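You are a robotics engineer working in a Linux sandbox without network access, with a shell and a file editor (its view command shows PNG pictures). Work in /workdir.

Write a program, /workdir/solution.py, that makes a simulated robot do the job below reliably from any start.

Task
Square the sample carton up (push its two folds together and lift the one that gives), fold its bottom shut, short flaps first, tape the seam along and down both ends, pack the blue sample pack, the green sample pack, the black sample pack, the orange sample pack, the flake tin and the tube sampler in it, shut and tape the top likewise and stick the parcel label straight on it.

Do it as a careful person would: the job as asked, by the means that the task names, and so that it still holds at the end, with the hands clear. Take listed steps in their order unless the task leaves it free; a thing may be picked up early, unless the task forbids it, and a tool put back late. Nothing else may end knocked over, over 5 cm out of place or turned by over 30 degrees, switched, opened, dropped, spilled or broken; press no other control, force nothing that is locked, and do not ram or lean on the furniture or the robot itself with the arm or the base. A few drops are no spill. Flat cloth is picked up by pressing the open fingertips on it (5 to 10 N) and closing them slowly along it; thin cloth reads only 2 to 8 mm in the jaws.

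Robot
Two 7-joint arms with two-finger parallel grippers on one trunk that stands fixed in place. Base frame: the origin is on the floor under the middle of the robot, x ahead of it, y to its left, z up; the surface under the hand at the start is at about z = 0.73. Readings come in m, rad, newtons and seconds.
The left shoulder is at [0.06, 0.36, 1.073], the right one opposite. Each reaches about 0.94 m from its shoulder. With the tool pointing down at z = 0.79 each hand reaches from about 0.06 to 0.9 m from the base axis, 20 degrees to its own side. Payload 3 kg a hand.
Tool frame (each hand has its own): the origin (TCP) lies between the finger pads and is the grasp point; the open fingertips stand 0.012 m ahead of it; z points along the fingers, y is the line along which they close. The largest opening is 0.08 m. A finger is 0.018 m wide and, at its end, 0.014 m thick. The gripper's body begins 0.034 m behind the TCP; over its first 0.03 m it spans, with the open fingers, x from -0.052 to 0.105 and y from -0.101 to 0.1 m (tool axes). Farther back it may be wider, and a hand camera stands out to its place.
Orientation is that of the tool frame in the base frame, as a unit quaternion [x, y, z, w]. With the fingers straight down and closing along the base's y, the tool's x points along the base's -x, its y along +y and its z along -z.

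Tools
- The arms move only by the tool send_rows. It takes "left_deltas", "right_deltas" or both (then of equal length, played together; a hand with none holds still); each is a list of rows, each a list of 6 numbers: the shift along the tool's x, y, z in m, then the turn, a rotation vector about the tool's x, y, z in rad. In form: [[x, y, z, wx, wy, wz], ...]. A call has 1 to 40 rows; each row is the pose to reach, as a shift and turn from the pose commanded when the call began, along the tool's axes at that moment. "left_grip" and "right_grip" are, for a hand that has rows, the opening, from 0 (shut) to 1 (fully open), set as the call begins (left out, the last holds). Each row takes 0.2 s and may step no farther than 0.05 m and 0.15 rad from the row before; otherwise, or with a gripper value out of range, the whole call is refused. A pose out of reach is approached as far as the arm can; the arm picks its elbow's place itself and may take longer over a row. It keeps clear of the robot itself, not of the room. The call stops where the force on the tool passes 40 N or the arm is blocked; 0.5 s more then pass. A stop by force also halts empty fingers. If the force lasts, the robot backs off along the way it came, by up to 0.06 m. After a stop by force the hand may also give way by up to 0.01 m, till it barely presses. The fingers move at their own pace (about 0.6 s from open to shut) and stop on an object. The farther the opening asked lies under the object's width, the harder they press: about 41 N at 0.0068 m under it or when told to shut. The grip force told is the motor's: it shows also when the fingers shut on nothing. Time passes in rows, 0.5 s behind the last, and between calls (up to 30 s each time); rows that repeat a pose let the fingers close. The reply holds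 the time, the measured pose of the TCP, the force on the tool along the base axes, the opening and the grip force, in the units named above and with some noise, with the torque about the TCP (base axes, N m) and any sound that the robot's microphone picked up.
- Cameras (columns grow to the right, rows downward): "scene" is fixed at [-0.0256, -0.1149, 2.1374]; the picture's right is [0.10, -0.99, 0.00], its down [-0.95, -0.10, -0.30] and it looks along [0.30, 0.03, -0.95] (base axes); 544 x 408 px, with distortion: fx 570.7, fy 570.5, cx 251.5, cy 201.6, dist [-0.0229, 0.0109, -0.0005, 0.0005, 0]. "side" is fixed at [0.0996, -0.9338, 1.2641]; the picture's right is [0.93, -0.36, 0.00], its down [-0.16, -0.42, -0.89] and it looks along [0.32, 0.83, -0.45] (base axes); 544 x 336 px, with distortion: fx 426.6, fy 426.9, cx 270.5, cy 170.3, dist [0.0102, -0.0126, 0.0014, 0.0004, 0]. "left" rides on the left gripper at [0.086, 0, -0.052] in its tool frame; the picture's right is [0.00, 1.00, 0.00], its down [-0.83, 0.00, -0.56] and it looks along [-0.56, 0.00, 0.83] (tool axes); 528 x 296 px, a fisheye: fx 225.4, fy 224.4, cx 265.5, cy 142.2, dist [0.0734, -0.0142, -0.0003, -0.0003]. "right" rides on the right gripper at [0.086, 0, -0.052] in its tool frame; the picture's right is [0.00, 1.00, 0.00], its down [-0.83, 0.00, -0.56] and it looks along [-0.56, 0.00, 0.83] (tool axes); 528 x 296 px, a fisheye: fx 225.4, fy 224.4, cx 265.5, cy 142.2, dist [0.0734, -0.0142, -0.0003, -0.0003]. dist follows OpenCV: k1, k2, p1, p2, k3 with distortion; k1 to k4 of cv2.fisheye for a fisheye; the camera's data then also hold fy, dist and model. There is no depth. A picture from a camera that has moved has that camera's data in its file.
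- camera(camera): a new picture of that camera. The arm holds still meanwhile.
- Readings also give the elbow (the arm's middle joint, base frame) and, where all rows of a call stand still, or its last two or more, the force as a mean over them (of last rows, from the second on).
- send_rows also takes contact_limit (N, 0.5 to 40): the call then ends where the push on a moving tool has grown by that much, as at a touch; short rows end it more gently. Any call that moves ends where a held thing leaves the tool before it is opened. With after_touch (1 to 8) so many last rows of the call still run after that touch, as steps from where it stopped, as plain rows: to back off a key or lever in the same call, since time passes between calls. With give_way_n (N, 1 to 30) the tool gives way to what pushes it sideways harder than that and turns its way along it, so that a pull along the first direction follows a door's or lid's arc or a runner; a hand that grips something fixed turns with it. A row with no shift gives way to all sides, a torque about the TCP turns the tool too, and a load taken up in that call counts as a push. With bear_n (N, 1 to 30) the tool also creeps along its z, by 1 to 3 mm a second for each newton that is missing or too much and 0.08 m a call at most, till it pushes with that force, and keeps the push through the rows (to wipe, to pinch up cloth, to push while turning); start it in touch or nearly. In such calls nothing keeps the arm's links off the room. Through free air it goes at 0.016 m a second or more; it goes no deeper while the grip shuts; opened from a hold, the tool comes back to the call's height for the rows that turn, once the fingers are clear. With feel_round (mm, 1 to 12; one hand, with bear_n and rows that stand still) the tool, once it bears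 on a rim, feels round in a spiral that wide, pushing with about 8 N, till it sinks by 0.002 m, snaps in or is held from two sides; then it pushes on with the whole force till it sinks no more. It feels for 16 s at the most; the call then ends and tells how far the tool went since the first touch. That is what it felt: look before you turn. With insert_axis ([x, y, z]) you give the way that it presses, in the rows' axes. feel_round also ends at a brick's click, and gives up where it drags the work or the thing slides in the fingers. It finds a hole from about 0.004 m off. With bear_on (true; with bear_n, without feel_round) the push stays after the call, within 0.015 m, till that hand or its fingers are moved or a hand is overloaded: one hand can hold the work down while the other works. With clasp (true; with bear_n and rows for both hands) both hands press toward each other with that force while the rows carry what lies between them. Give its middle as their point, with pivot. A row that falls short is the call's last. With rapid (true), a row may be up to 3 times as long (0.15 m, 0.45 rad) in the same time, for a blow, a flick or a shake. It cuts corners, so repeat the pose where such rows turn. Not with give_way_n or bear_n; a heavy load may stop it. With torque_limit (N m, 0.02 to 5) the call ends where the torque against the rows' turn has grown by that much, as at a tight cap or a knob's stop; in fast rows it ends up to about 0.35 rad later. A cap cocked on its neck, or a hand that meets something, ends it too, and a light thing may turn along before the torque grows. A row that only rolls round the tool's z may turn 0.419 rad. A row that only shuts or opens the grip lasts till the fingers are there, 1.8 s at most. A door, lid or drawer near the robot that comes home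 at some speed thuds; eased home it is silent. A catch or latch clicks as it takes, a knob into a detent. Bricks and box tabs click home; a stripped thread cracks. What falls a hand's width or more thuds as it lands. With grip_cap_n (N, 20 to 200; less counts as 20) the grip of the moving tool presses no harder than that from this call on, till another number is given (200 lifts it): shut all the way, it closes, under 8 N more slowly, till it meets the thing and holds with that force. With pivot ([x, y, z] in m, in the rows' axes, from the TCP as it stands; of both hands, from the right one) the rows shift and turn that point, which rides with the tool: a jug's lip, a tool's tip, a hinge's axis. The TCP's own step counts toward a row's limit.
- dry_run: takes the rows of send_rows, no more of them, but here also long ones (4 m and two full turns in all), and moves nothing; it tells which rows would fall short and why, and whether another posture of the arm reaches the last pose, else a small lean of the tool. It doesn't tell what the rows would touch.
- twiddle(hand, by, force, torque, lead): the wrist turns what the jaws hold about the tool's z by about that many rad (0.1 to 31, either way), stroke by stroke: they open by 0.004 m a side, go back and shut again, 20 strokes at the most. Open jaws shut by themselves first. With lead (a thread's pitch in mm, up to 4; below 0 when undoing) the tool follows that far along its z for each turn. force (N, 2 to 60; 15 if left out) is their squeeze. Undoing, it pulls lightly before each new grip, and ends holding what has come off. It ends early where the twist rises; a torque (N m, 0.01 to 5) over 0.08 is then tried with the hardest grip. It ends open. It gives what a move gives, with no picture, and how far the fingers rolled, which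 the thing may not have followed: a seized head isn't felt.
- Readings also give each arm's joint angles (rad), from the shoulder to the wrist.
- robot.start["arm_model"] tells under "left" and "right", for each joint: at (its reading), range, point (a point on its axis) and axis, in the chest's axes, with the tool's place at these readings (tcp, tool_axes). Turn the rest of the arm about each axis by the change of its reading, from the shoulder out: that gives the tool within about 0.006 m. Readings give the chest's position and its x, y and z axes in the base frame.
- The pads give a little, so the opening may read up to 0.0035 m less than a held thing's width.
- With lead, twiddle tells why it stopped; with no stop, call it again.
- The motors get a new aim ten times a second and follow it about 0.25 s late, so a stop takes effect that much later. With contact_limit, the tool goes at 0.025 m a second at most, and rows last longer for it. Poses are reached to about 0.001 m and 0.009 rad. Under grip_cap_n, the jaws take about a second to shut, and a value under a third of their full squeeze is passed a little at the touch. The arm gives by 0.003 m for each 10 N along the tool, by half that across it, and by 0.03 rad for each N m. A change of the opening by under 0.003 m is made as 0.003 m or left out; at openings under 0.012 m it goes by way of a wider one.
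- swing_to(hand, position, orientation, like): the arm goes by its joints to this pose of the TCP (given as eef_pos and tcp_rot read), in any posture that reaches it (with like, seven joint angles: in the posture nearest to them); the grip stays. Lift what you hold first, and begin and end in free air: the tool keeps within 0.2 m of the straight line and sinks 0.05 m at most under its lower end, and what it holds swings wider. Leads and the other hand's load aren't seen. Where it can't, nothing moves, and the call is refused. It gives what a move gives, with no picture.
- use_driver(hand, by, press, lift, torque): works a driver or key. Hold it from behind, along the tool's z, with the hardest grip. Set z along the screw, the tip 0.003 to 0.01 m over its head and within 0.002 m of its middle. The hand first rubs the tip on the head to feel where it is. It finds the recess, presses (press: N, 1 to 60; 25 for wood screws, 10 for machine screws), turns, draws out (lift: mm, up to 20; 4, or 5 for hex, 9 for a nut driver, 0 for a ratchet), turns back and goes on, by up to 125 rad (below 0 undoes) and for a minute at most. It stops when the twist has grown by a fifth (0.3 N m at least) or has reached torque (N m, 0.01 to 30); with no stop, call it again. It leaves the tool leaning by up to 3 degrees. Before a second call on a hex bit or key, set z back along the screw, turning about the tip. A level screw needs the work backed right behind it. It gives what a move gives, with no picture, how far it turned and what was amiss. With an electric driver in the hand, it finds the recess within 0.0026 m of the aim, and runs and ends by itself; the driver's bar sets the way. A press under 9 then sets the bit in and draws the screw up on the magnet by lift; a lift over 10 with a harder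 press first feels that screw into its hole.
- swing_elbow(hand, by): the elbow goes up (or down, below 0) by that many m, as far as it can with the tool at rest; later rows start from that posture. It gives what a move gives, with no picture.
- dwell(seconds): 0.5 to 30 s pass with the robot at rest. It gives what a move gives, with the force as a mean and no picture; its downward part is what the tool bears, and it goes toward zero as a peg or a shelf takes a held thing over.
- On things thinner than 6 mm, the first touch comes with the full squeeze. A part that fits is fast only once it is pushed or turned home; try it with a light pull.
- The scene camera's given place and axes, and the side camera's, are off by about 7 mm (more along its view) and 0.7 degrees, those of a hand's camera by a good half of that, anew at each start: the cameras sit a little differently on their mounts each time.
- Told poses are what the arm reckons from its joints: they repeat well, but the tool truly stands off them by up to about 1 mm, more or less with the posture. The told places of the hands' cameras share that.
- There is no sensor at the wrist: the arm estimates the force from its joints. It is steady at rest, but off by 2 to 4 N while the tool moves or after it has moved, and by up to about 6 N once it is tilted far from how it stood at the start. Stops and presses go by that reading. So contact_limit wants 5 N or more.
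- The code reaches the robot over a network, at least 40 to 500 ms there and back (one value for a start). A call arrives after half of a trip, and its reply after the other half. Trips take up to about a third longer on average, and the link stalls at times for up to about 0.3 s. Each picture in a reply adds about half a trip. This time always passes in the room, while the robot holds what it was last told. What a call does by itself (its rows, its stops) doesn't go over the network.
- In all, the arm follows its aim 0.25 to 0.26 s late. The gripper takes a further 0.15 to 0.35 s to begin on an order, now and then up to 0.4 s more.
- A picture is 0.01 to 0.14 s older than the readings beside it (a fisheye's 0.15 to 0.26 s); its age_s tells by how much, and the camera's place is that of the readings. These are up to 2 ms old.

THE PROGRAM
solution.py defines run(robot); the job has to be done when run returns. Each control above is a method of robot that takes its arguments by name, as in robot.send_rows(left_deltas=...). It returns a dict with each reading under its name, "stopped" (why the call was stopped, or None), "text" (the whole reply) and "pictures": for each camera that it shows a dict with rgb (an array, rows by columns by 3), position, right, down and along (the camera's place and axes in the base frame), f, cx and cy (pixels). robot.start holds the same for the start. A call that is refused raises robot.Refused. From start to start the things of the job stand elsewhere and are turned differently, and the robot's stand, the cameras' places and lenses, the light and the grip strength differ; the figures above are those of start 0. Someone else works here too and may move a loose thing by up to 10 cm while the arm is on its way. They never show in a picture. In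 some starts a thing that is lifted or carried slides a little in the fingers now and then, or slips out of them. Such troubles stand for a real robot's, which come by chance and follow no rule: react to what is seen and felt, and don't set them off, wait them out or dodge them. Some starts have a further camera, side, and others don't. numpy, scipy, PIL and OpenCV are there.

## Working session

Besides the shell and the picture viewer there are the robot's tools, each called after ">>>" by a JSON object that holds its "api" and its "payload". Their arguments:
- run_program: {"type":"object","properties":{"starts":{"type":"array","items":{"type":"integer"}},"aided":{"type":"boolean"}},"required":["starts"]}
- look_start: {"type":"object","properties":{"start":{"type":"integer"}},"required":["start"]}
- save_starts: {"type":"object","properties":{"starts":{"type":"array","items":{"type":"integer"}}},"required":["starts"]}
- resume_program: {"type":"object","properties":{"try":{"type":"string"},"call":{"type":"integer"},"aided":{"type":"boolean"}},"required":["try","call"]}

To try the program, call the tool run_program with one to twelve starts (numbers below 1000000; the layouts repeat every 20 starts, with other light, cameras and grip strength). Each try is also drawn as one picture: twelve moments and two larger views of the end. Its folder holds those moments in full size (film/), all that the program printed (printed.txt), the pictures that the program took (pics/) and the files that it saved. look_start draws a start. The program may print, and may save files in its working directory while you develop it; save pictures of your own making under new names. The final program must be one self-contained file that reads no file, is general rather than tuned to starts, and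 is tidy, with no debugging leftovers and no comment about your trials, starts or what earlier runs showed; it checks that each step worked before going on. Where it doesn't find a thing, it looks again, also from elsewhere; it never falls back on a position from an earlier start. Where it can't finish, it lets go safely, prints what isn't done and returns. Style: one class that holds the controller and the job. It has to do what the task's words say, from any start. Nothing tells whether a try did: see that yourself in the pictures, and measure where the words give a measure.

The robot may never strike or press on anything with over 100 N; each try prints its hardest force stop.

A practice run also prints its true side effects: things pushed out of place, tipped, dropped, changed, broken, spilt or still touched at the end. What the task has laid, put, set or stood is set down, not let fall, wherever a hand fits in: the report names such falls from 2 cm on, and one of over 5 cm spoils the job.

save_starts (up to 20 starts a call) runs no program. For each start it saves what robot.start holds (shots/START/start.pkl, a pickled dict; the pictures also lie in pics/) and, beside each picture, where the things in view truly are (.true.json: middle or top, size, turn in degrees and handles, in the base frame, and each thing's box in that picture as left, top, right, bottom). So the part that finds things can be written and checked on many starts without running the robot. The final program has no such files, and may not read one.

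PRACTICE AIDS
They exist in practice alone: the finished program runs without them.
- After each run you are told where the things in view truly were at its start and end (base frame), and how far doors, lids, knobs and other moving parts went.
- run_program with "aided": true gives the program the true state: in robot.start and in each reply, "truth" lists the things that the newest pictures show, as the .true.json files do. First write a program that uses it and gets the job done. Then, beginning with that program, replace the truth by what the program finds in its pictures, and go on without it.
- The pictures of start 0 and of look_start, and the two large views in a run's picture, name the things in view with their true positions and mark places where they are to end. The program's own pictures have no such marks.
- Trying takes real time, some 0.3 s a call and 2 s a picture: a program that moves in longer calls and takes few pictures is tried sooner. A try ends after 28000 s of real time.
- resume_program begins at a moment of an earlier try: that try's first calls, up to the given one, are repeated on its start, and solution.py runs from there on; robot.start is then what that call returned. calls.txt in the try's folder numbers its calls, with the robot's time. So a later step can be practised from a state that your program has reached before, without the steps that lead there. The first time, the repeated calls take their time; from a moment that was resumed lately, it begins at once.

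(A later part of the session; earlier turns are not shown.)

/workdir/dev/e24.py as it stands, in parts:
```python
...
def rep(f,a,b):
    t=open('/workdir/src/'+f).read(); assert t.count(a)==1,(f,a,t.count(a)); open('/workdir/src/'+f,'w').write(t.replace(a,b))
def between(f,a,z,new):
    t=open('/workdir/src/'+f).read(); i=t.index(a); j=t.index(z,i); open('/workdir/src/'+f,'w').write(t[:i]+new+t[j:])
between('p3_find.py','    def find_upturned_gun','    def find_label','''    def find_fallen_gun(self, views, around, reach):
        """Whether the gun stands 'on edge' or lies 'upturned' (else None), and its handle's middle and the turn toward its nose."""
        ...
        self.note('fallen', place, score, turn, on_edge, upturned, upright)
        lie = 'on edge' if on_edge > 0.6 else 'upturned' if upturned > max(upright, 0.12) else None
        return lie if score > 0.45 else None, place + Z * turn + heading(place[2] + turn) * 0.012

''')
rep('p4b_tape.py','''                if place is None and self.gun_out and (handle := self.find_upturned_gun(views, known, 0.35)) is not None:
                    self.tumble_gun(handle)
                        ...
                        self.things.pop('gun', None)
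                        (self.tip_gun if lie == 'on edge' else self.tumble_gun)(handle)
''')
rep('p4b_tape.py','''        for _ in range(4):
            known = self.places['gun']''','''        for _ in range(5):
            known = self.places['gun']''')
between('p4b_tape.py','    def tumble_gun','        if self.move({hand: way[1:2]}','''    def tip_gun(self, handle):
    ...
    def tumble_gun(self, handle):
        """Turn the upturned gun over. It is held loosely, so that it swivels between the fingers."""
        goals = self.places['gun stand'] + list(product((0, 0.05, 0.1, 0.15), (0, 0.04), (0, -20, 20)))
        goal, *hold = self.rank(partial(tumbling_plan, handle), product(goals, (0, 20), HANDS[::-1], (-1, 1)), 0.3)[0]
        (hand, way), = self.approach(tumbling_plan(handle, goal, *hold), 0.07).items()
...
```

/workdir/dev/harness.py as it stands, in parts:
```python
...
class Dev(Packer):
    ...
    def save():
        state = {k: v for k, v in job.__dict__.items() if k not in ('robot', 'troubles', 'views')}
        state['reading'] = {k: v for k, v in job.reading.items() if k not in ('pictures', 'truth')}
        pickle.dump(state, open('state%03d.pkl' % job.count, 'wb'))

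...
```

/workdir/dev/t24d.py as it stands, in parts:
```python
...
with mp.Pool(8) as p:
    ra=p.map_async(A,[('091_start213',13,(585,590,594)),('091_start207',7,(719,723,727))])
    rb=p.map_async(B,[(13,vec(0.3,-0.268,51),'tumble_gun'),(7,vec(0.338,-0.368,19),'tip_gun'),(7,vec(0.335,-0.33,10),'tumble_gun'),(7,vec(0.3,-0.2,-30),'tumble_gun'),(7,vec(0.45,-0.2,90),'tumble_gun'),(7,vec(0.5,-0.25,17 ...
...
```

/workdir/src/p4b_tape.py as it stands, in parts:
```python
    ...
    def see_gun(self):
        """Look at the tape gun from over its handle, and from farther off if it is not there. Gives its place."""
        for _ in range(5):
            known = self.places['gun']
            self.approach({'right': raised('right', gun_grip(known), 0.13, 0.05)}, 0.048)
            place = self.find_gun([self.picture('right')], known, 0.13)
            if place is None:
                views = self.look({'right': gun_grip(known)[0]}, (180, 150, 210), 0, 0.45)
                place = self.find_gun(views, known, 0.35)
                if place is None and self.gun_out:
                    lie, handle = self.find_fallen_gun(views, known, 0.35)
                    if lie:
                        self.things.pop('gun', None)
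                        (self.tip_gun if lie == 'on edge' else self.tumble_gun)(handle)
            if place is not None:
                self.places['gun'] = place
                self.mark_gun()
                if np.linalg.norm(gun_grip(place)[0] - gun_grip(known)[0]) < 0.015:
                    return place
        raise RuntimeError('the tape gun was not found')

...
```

```bash
cd /workdir; cat > dev/e24b.py <<'E'
exec(open('/workdir/dev/e24.py').read().split("between('p3_find.py'")[0])
rep('p3_find.py',"'on edge' if on_edge > 0.6 else 'upturned' if upturned > max(upright, 0.12) else None","'on edge' if on_edge > 0.45 else 'upturned' if upturned > max(upright, 0.06) else None")
rep('p3_find.py',"lie if score > 0.45 else None, place","lie if score > 0.35 else None, place")
rep('p4b_tape.py',"        for _ in range(5):\n            known","        for looks in range(5):\n            known")
rep('p4b_tape.py',"if lie == 'on edge' else","if lie == 'on edge' and looks < 2 else")
rep('p4b_tape.py',"(0, 0.04), (0, -20, 20)","(0, 0.02), (0, -20, 20)")
rep('p4b_tape.py','''"""Look at the tape gun from over its handle, and from farther off if it is not there. Gives its place."""''','''"""Look at the tape gun from over its handle, and from farther off if it is not there; right it if it fell. Gives its place."""''')
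E
python3 dev/e24b.py; sed -i 's/rb=p.map_async(B,\[.*\],1)/rb=p.map_async(B,[(13,vec(0.3,-0.268,49),"tumble_gun"),(7,vec(0.335,-0.33,10),"tumble_gun")],1)/; s/(585,590,594)/(590,)/; s/(719,723,727)/(723,)/' dev/t24d.py; timeout 60 python3 dev/t24d.py | cut -c1-330; python3 - <<'E'
from PIL import Image
import glob
ks=[201,202,203,206,210,211,214,215,217,219]
o=Image.new('RGB',(1280,400*5))
for j in (0,1):
  o=Image.new('RGB',(1280,400*5))
  for i,k in enumerate(ks[j*5:j*5+5]):
    im=Image.open(f'/workdir/runs/091_start{k}/film.png').convert('RGB'); o.paste(im.crop((0,600,1280,1000)),(0,400*i))
  o.save(f'/workdir/v/end{j}.png')
print(Image.open(sorted(glob.glob('/workdir/runs/091_start201/film/*'))[-1]).size)
o=Image.new('RGB',(4*400,3*400))
for i,k in enumerate(ks):
    im=Image.open(sorted(glob.glob(f'/workdir/runs/091_start{k}/film/*'))[-1]).convert('RGB'); im.thumbnail((400,400)); o.paste(im,(i%4*400,i//4*400))
o.save('/workdir/v/out.png')
E
```

```text
('fallen', array([ 0.292, -0.278, 50.   ]), np.float64(0.6935328360559162), 0, np.float64(0.0), np.float64(0.1189236111111111), np.float64(0.0))
('upturned', array([ 0.3  , -0.268, 50.   ]))
('fallen', array([ 0.324, -0.37 , 18.   ]), np.float64(0.5100396739112006), 0, np.float64(0.6226171875), np.float64(0.5207790798611112), np.float64(0.3169487847222222))
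('on edge', array([ 0.335, -0.366, 18.   ]))
13 [ 0.3   -0.268 49.   ] tumble_gun 4s [('rank', (array([ 0.518, -0.216, 21.   ]), 20, 'right', 1), array([0.052, 0.052, 0.002, 0.004]))] ['swing r'] {'arms': (np.float64(0.12897249076860545), 'a1-a1', 'glide<approach<begin'), 'joint': (np.float64(0.002561231883767512), 'r4', 'swing<approach<tumble_gun'), 'thing': (np.float64(0
7 [ 0.335 -0.33  10.   ] tumble_gun 4s [('rank', (array([  0.537,  -0.238, -19.93 ]), 20, 'right', -1), array([0.13 , 0.106, 0.13 , 0.105]))] [] {'arms': (np.float64(0.13294548602393486), 'a1-a1', 'glide<approach<begin'), 'joint': (np.float64(0.003150928478001669), 'r4', 'glide<approach<tumble_gun'), 'thing': (np.float64(0.05373
(640, 400)
```

View /workdir/v/end0.png

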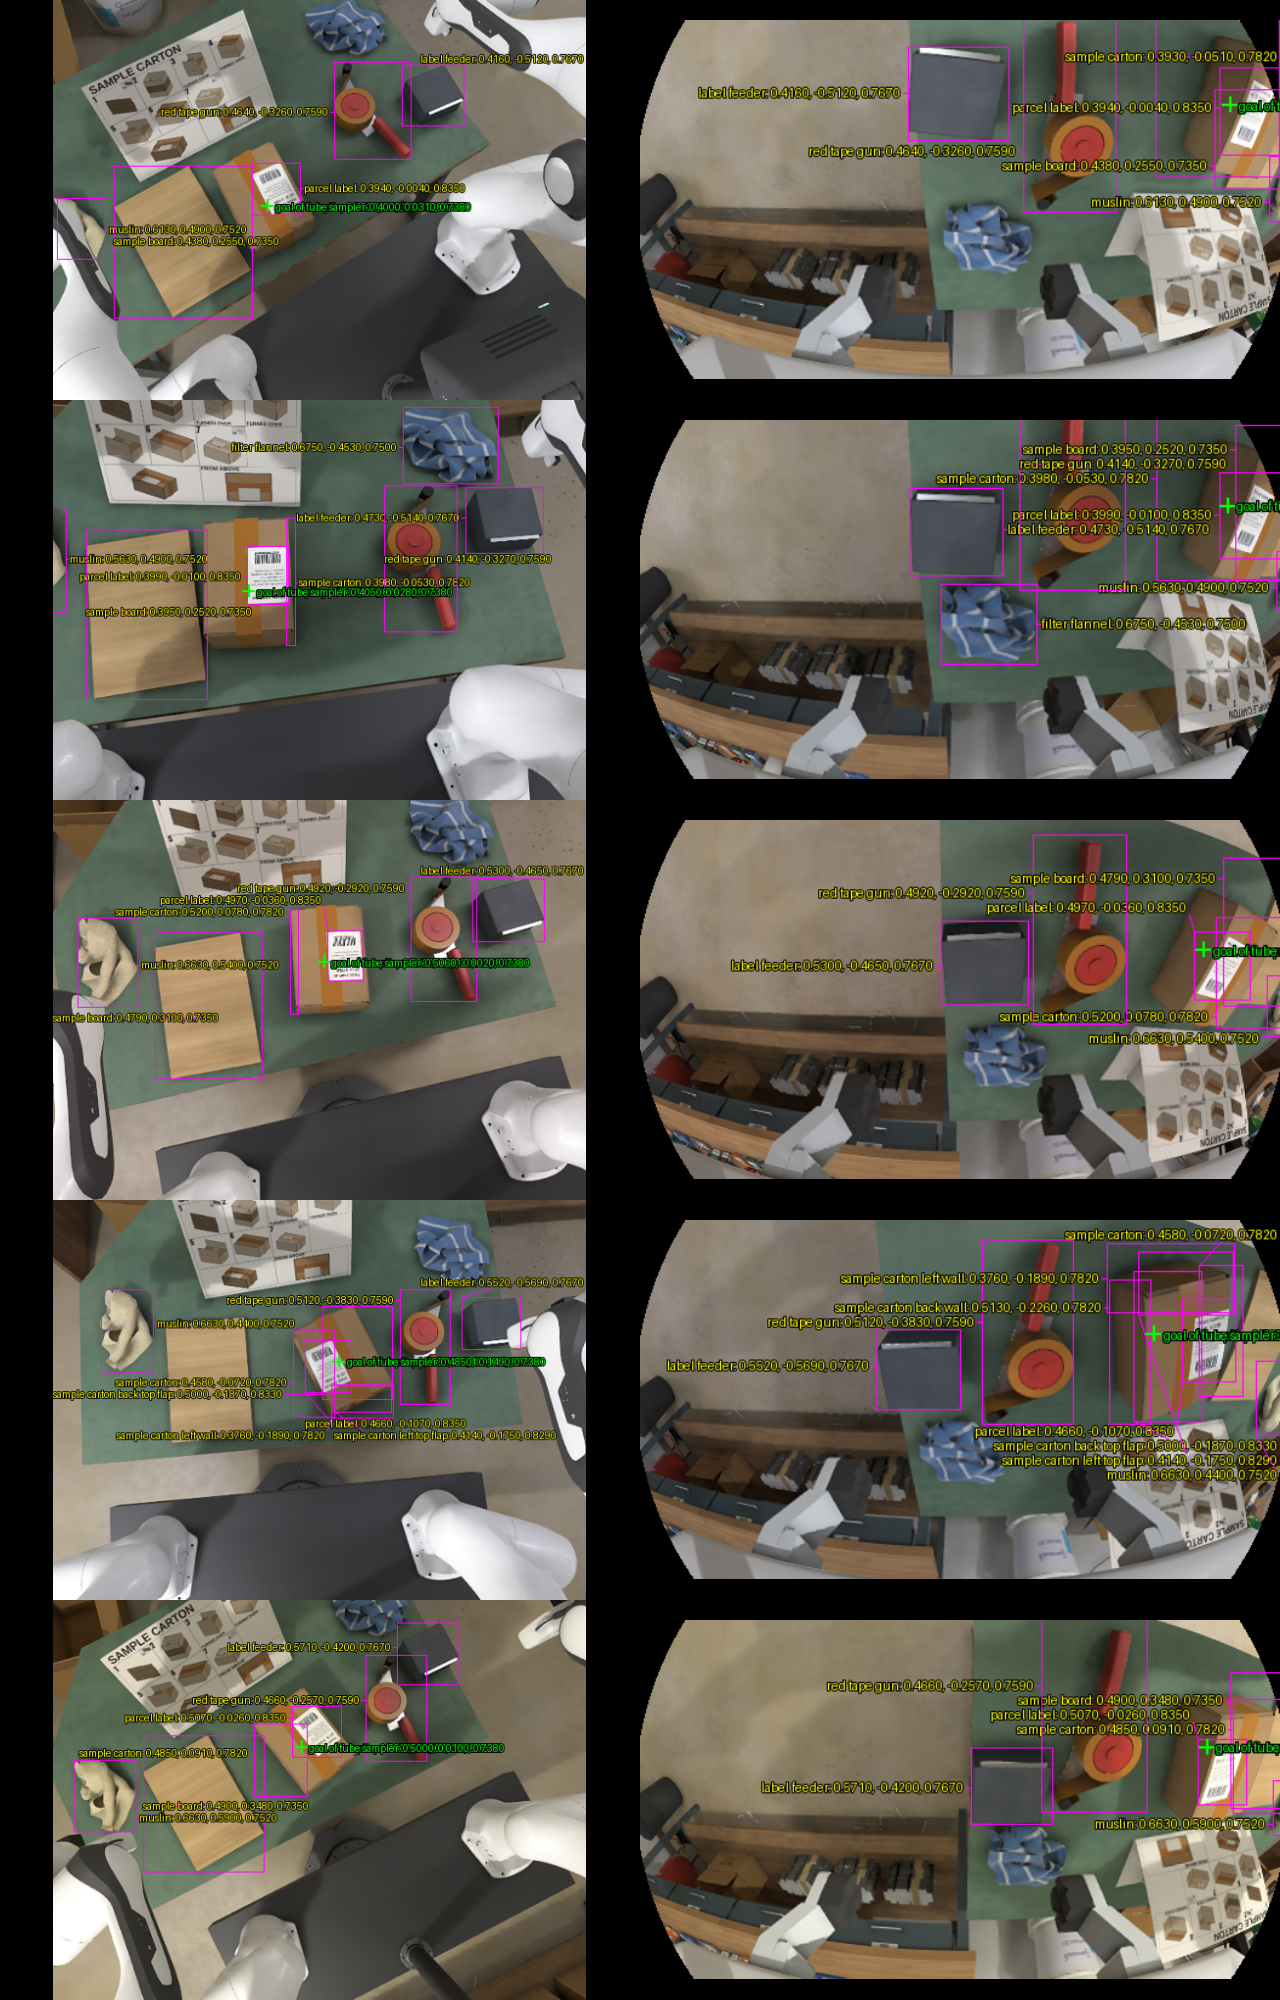

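View /workdir/v/end1.png

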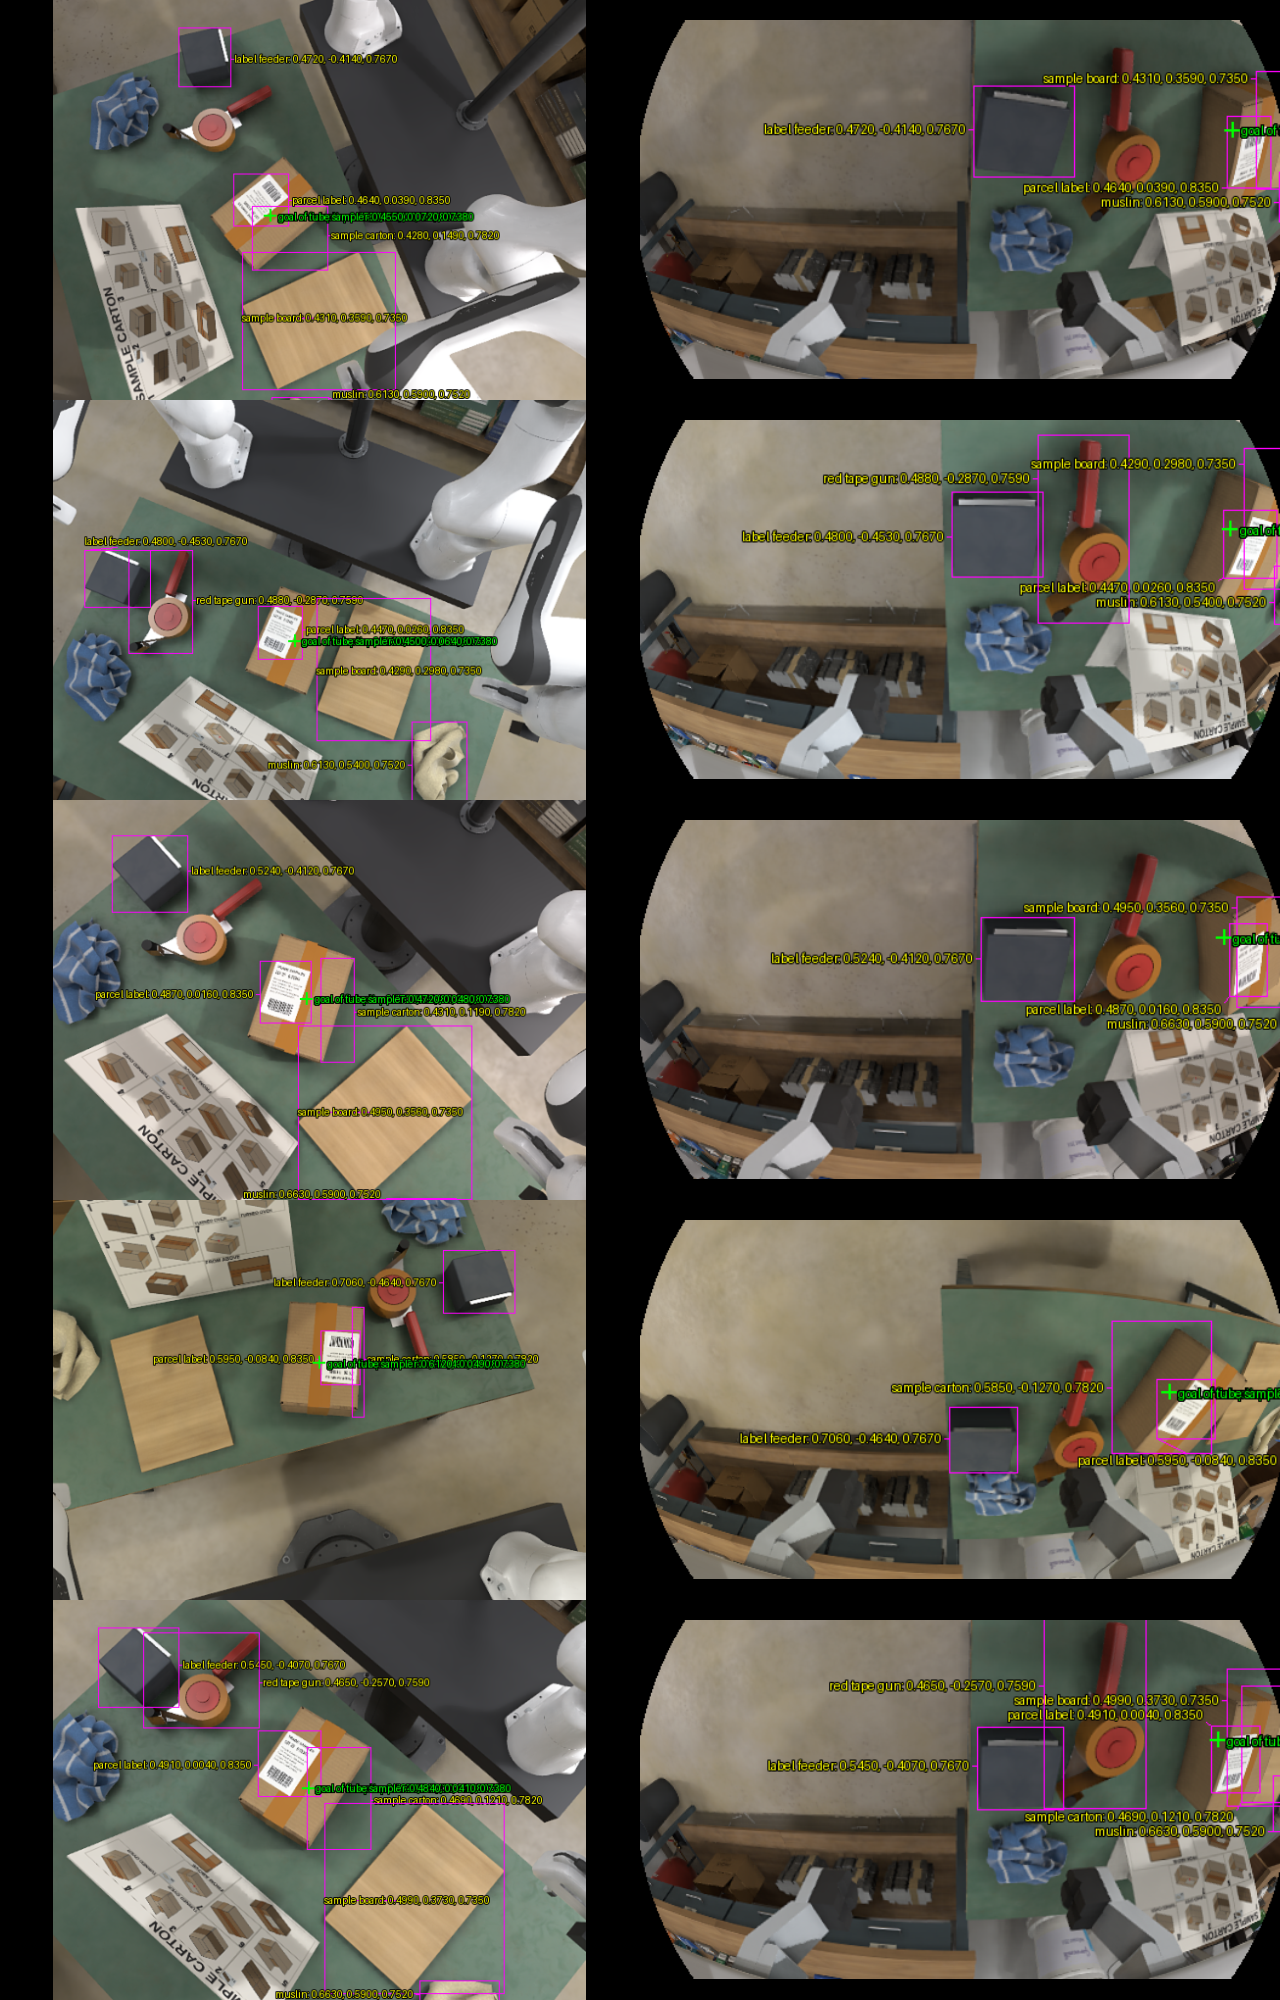

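```bash
cd /workdir; sed -i 's/(0, 0.02), (0, -20, 20)/(0, 0.04), (0, -20, 20)/' src/p4b_tape.py; python3 dev/build.py && python3 -m py_compile solution.py && awk 'length>140' solution.py; grep -n "find_upturned\|self.note" solution.py; diff dev/solution_c24a.py solution.py; for d in runs/091_start*; do echo $d $(stat -c %y $d/pics/$(ls $d/pics | head -1) $d/calls.txt $d/film.png | cut -c12-19) $(tail -1 $d/calls.txt | cut -c1-40); done; for d in runs/089_start*; do echo $d $(stat -c %y $d/solution.py $d/calls.txt | cut -c12-19) $(tail -1 $d/calls.txt | cut -c1-40); done
```

```text
427c427,434
< def tumbling_plan(handle, goal, hand, camera):
---
> def tipping_plan(handle, hand, side, pitch, camera):
>     """A shut hand comes down beside the roll of the gun that stands on edge and pushes it to one side."""
>     forward, aside = heading(handle[2]), heading(handle[2] + 90 * side)
>     roll, axes = vec(*handle[:2], TABLE + 0.09) + forward * 0.125, lean(forward, pitch, forward * camera)
>     return {hand: [at_tips(roll + aside * across + Z * height, axes) for across, height in ((-0.06, 0.07), (-0.06, 0), (0.035, 0.004))]}
> 
> 
> def tumbling_plan(handle, goal, pitch, hand, camera):
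435c442,443
<     up = arc(handle, handle[2], camera, (0, 0, 0.08), (0, 0, 0), (25, 0, 0), (50, 0, 0), (70, 0, 0), (80, 0, 0.06))
---
>     up = arc(handle, handle[2], camera,
>              (0, -pitch, 0.06), (0, -pitch, 0.0002 * pitch), (25, -pitch, 0), (50, 0, 0), (70, 0, 0), (80, 0, 0.06))
1195,1203c1203,1215
<     def find_upturned_gun(self, views, around, reach):
<         """Place of the middle of the gun's handle and the turn toward its nose if it lies on its disc, else None."""
<         guess = self.search(views, self.red, GUN_LEVEL + 0.005, HANDLE, around, reach, range(0, 180, 4))[1]
<         place, share = self.fit(views, self.red, flat_blocks(TABLE + 0.008, HANDLE), guess, (0.008, 0.008, 4), (5, 3, 2), 0.005)
<         ring = DISC + [heading(angle) * 0.043 for angle in range(0, 360, 15)]
<         rolls = [vec(*place[:2], GUN_LEVEL + 0.02) + ring * (1, side, 1) @ spin(Z, -place[2] - turn)
<                  for side in (-1, 1) for turn in (0, 180)]
<         tape = self.values_at(views, lambda view: view['hue'] @ (1, -1) > 0.7, np.array(rolls))[0].mean(1)
<         return place + Z * 180 * tape.argmax() if share > 0.3 and tape.argmax() < 2 and tape.max() > 0.2 else None
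---
>     def find_fallen_gun(self, views, around, reach):
>         """Whether the gun stands 'on edge' or lies 'upturned' (else None), and its handle's middle and the turn toward its nose."""
>         def tape_at(spots, turn):
>             points = vec(*place[:2], GUN_LEVEL) + np.array(spots) @ spin(Z, -place[2] - turn)
>             return self.values_at(views, lambda view: view['hue'] @ (1, -1) > 0.8, points)[0].mean()
> 
>         score, place = self.search(views, self.red, TABLE + 0.022, (0.1, 0.026), around, reach, range(0, 180, 2))
>         ring = DISC + [heading(angle) * 0.043 + Z * 0.02 for angle in range(0, 360, 10)]
>         crown = list(product(np.linspace(0.115, 0.15, 5), np.linspace(-0.014, 0.014, 5), [0.076]))
>         turn = max((0, 180), key=lambda turn: tape_at([*ring, *ring * (1, -1, 1), *crown], turn))
>         on_edge, upturned, upright = (tape_at(spots, turn) for spots in (crown, ring * (1, -1, 1), ring))
>         lie = 'on edge' if on_edge > 0.45 else 'upturned' if upturned > max(upright, 0.06) else None
>         return lie if score > 0.35 else None, place + Z * turn + heading(place[2] + turn) * 0.012
1548,1549c1560,1561
<         """Look at the tape gun from over its handle, and from farther off if it is not there. Gives its place."""
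<         for _ in range(4):
---
>         """Look at the tape gun from over its handle, and from farther off if it is not there; right it if it fell. Gives its place."""
>         for looks in range(5):
1556,1557c1568,1572
<                 if place is None and self.gun_out and (handle := self.find_upturned_gun(views, known, 0.35)) is not None:
<                     self.tumble_gun(handle)
---
>                 if place is None and self.gun_out:
>                     lie, handle = self.find_fallen_gun(views, known, 0.35)
>                     if lie:
>                         self.things.pop('gun', None)
>                         (self.tip_gun if lie == 'on edge' and looks < 2 else self.tumble_gun)(handle)
1564a1580,1587
>     def tip_gun(self, handle):
>         """Push the gun that stands on edge over, by the top of its roll."""
>         (hand, way), = self.begin(partial(tipping_plan, handle), product(HANDS[::-1], (1, -1), (0, 20), (-1, 1)), 0, enough=0.3).items()
>         if self.move({hand: way[1:2]}, step=0.005, contact_limit=8):
>             raise RuntimeError('the finger did not get beside the tape gun')
>         self.move({hand: way[2:3]}, step=0.005, contact_limit=15)
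>         self.shift(hand, Z * 0.08)
> 
1567,1569c1590,1591
<         self.things.pop('gun', None)
<         goals = self.places['gun stand'] + np.outer((0, 0.05, 0.1, 0.15), X)
<         goal, *hold = self.rank(partial(tumbling_plan, handle), product(goals, HANDS[::-1], (-1, 1)), 0.3)[0]
---
>         goals = self.places['gun stand'] + list(product((0, 0.05, 0.1, 0.15), (0, 0.04), (0, -20, 20)))
>         goal, *hold = self.rank(partial(tumbling_plan, handle), product(goals, (0, 20), HANDS[::-1], (-1, 1)), 0.3)[0]
runs/091_start201 00:00:00 00:00:00 00:00:00 652 1645.1 s send_rows
runs/091_start202 00:00:00 00:00:00 00:00:00 840 2109.2 s send_rows
runs/091_start203 00:00:00 00:00:00 00:00:00 520 1165.7 s send_rows
runs/091_start206 00:00:00 00:00:00 00:00:00 504 1139.8 s send_rows
runs/091_start207 00:00:00 00:00:00 00:00:00 669 1442.4 s swing_elbow
runs/091_start210 00:00:00 00:00:00 00:00:00 504 1062.2 s send_rows
runs/091_start211 00:00:00 00:00:00 00:00:00 549 1147.2 s send_rows
runs/091_start213 00:00:00 00:00:00 00:00:00 545 844.9 s send_rows
runs/091_start214 00:00:00 00:00:00 00:00:00 558 1170.0 s send_rows
runs/091_start215 00:00:00 00:00:00 00:00:00 659 1605.9 s send_rows
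runs/091_start217 00:00:00 00:00:00 00:00:00 510 1164.0 s send_rows
runs/091_start219 00:00:00 00:00:00 00:00:00 471 1163.7 s send_rows
runs/089_start127 13:40:35 00:00:00 649 1391.3 s camera
runs/089_start132 13:39:42 00:00:00 554 1265.0 s camera
runs/089_start136 13:39:43 00:00:00 445 970.2 s camera
runs/089_start140 13:41:30 00:00:00 637 1501.5 s camera
runs/089_start142 13:41:33 00:00:00 711 1609.0 s send_rows
runs/089_start144 13:40:35 00:00:00 508 1179.4 s camera
runs/089_start145 13:39:42 00:00:00 774 1669.4 s camera
runs/089_start148 13:41:32 00:00:00 515 1190.7 s camera
runs/089_start149 13:39:43 00:00:00 523 1293.2 s camera
runs/089_start154 13:40:37 00:00:00 222 497.8 s send_rows
runs/089_start155 13:40:35 00:00:00 233 516.9 s send_rows
runs/089_start158 13:41:28 00:00:00 487 1018.1 s camera
```

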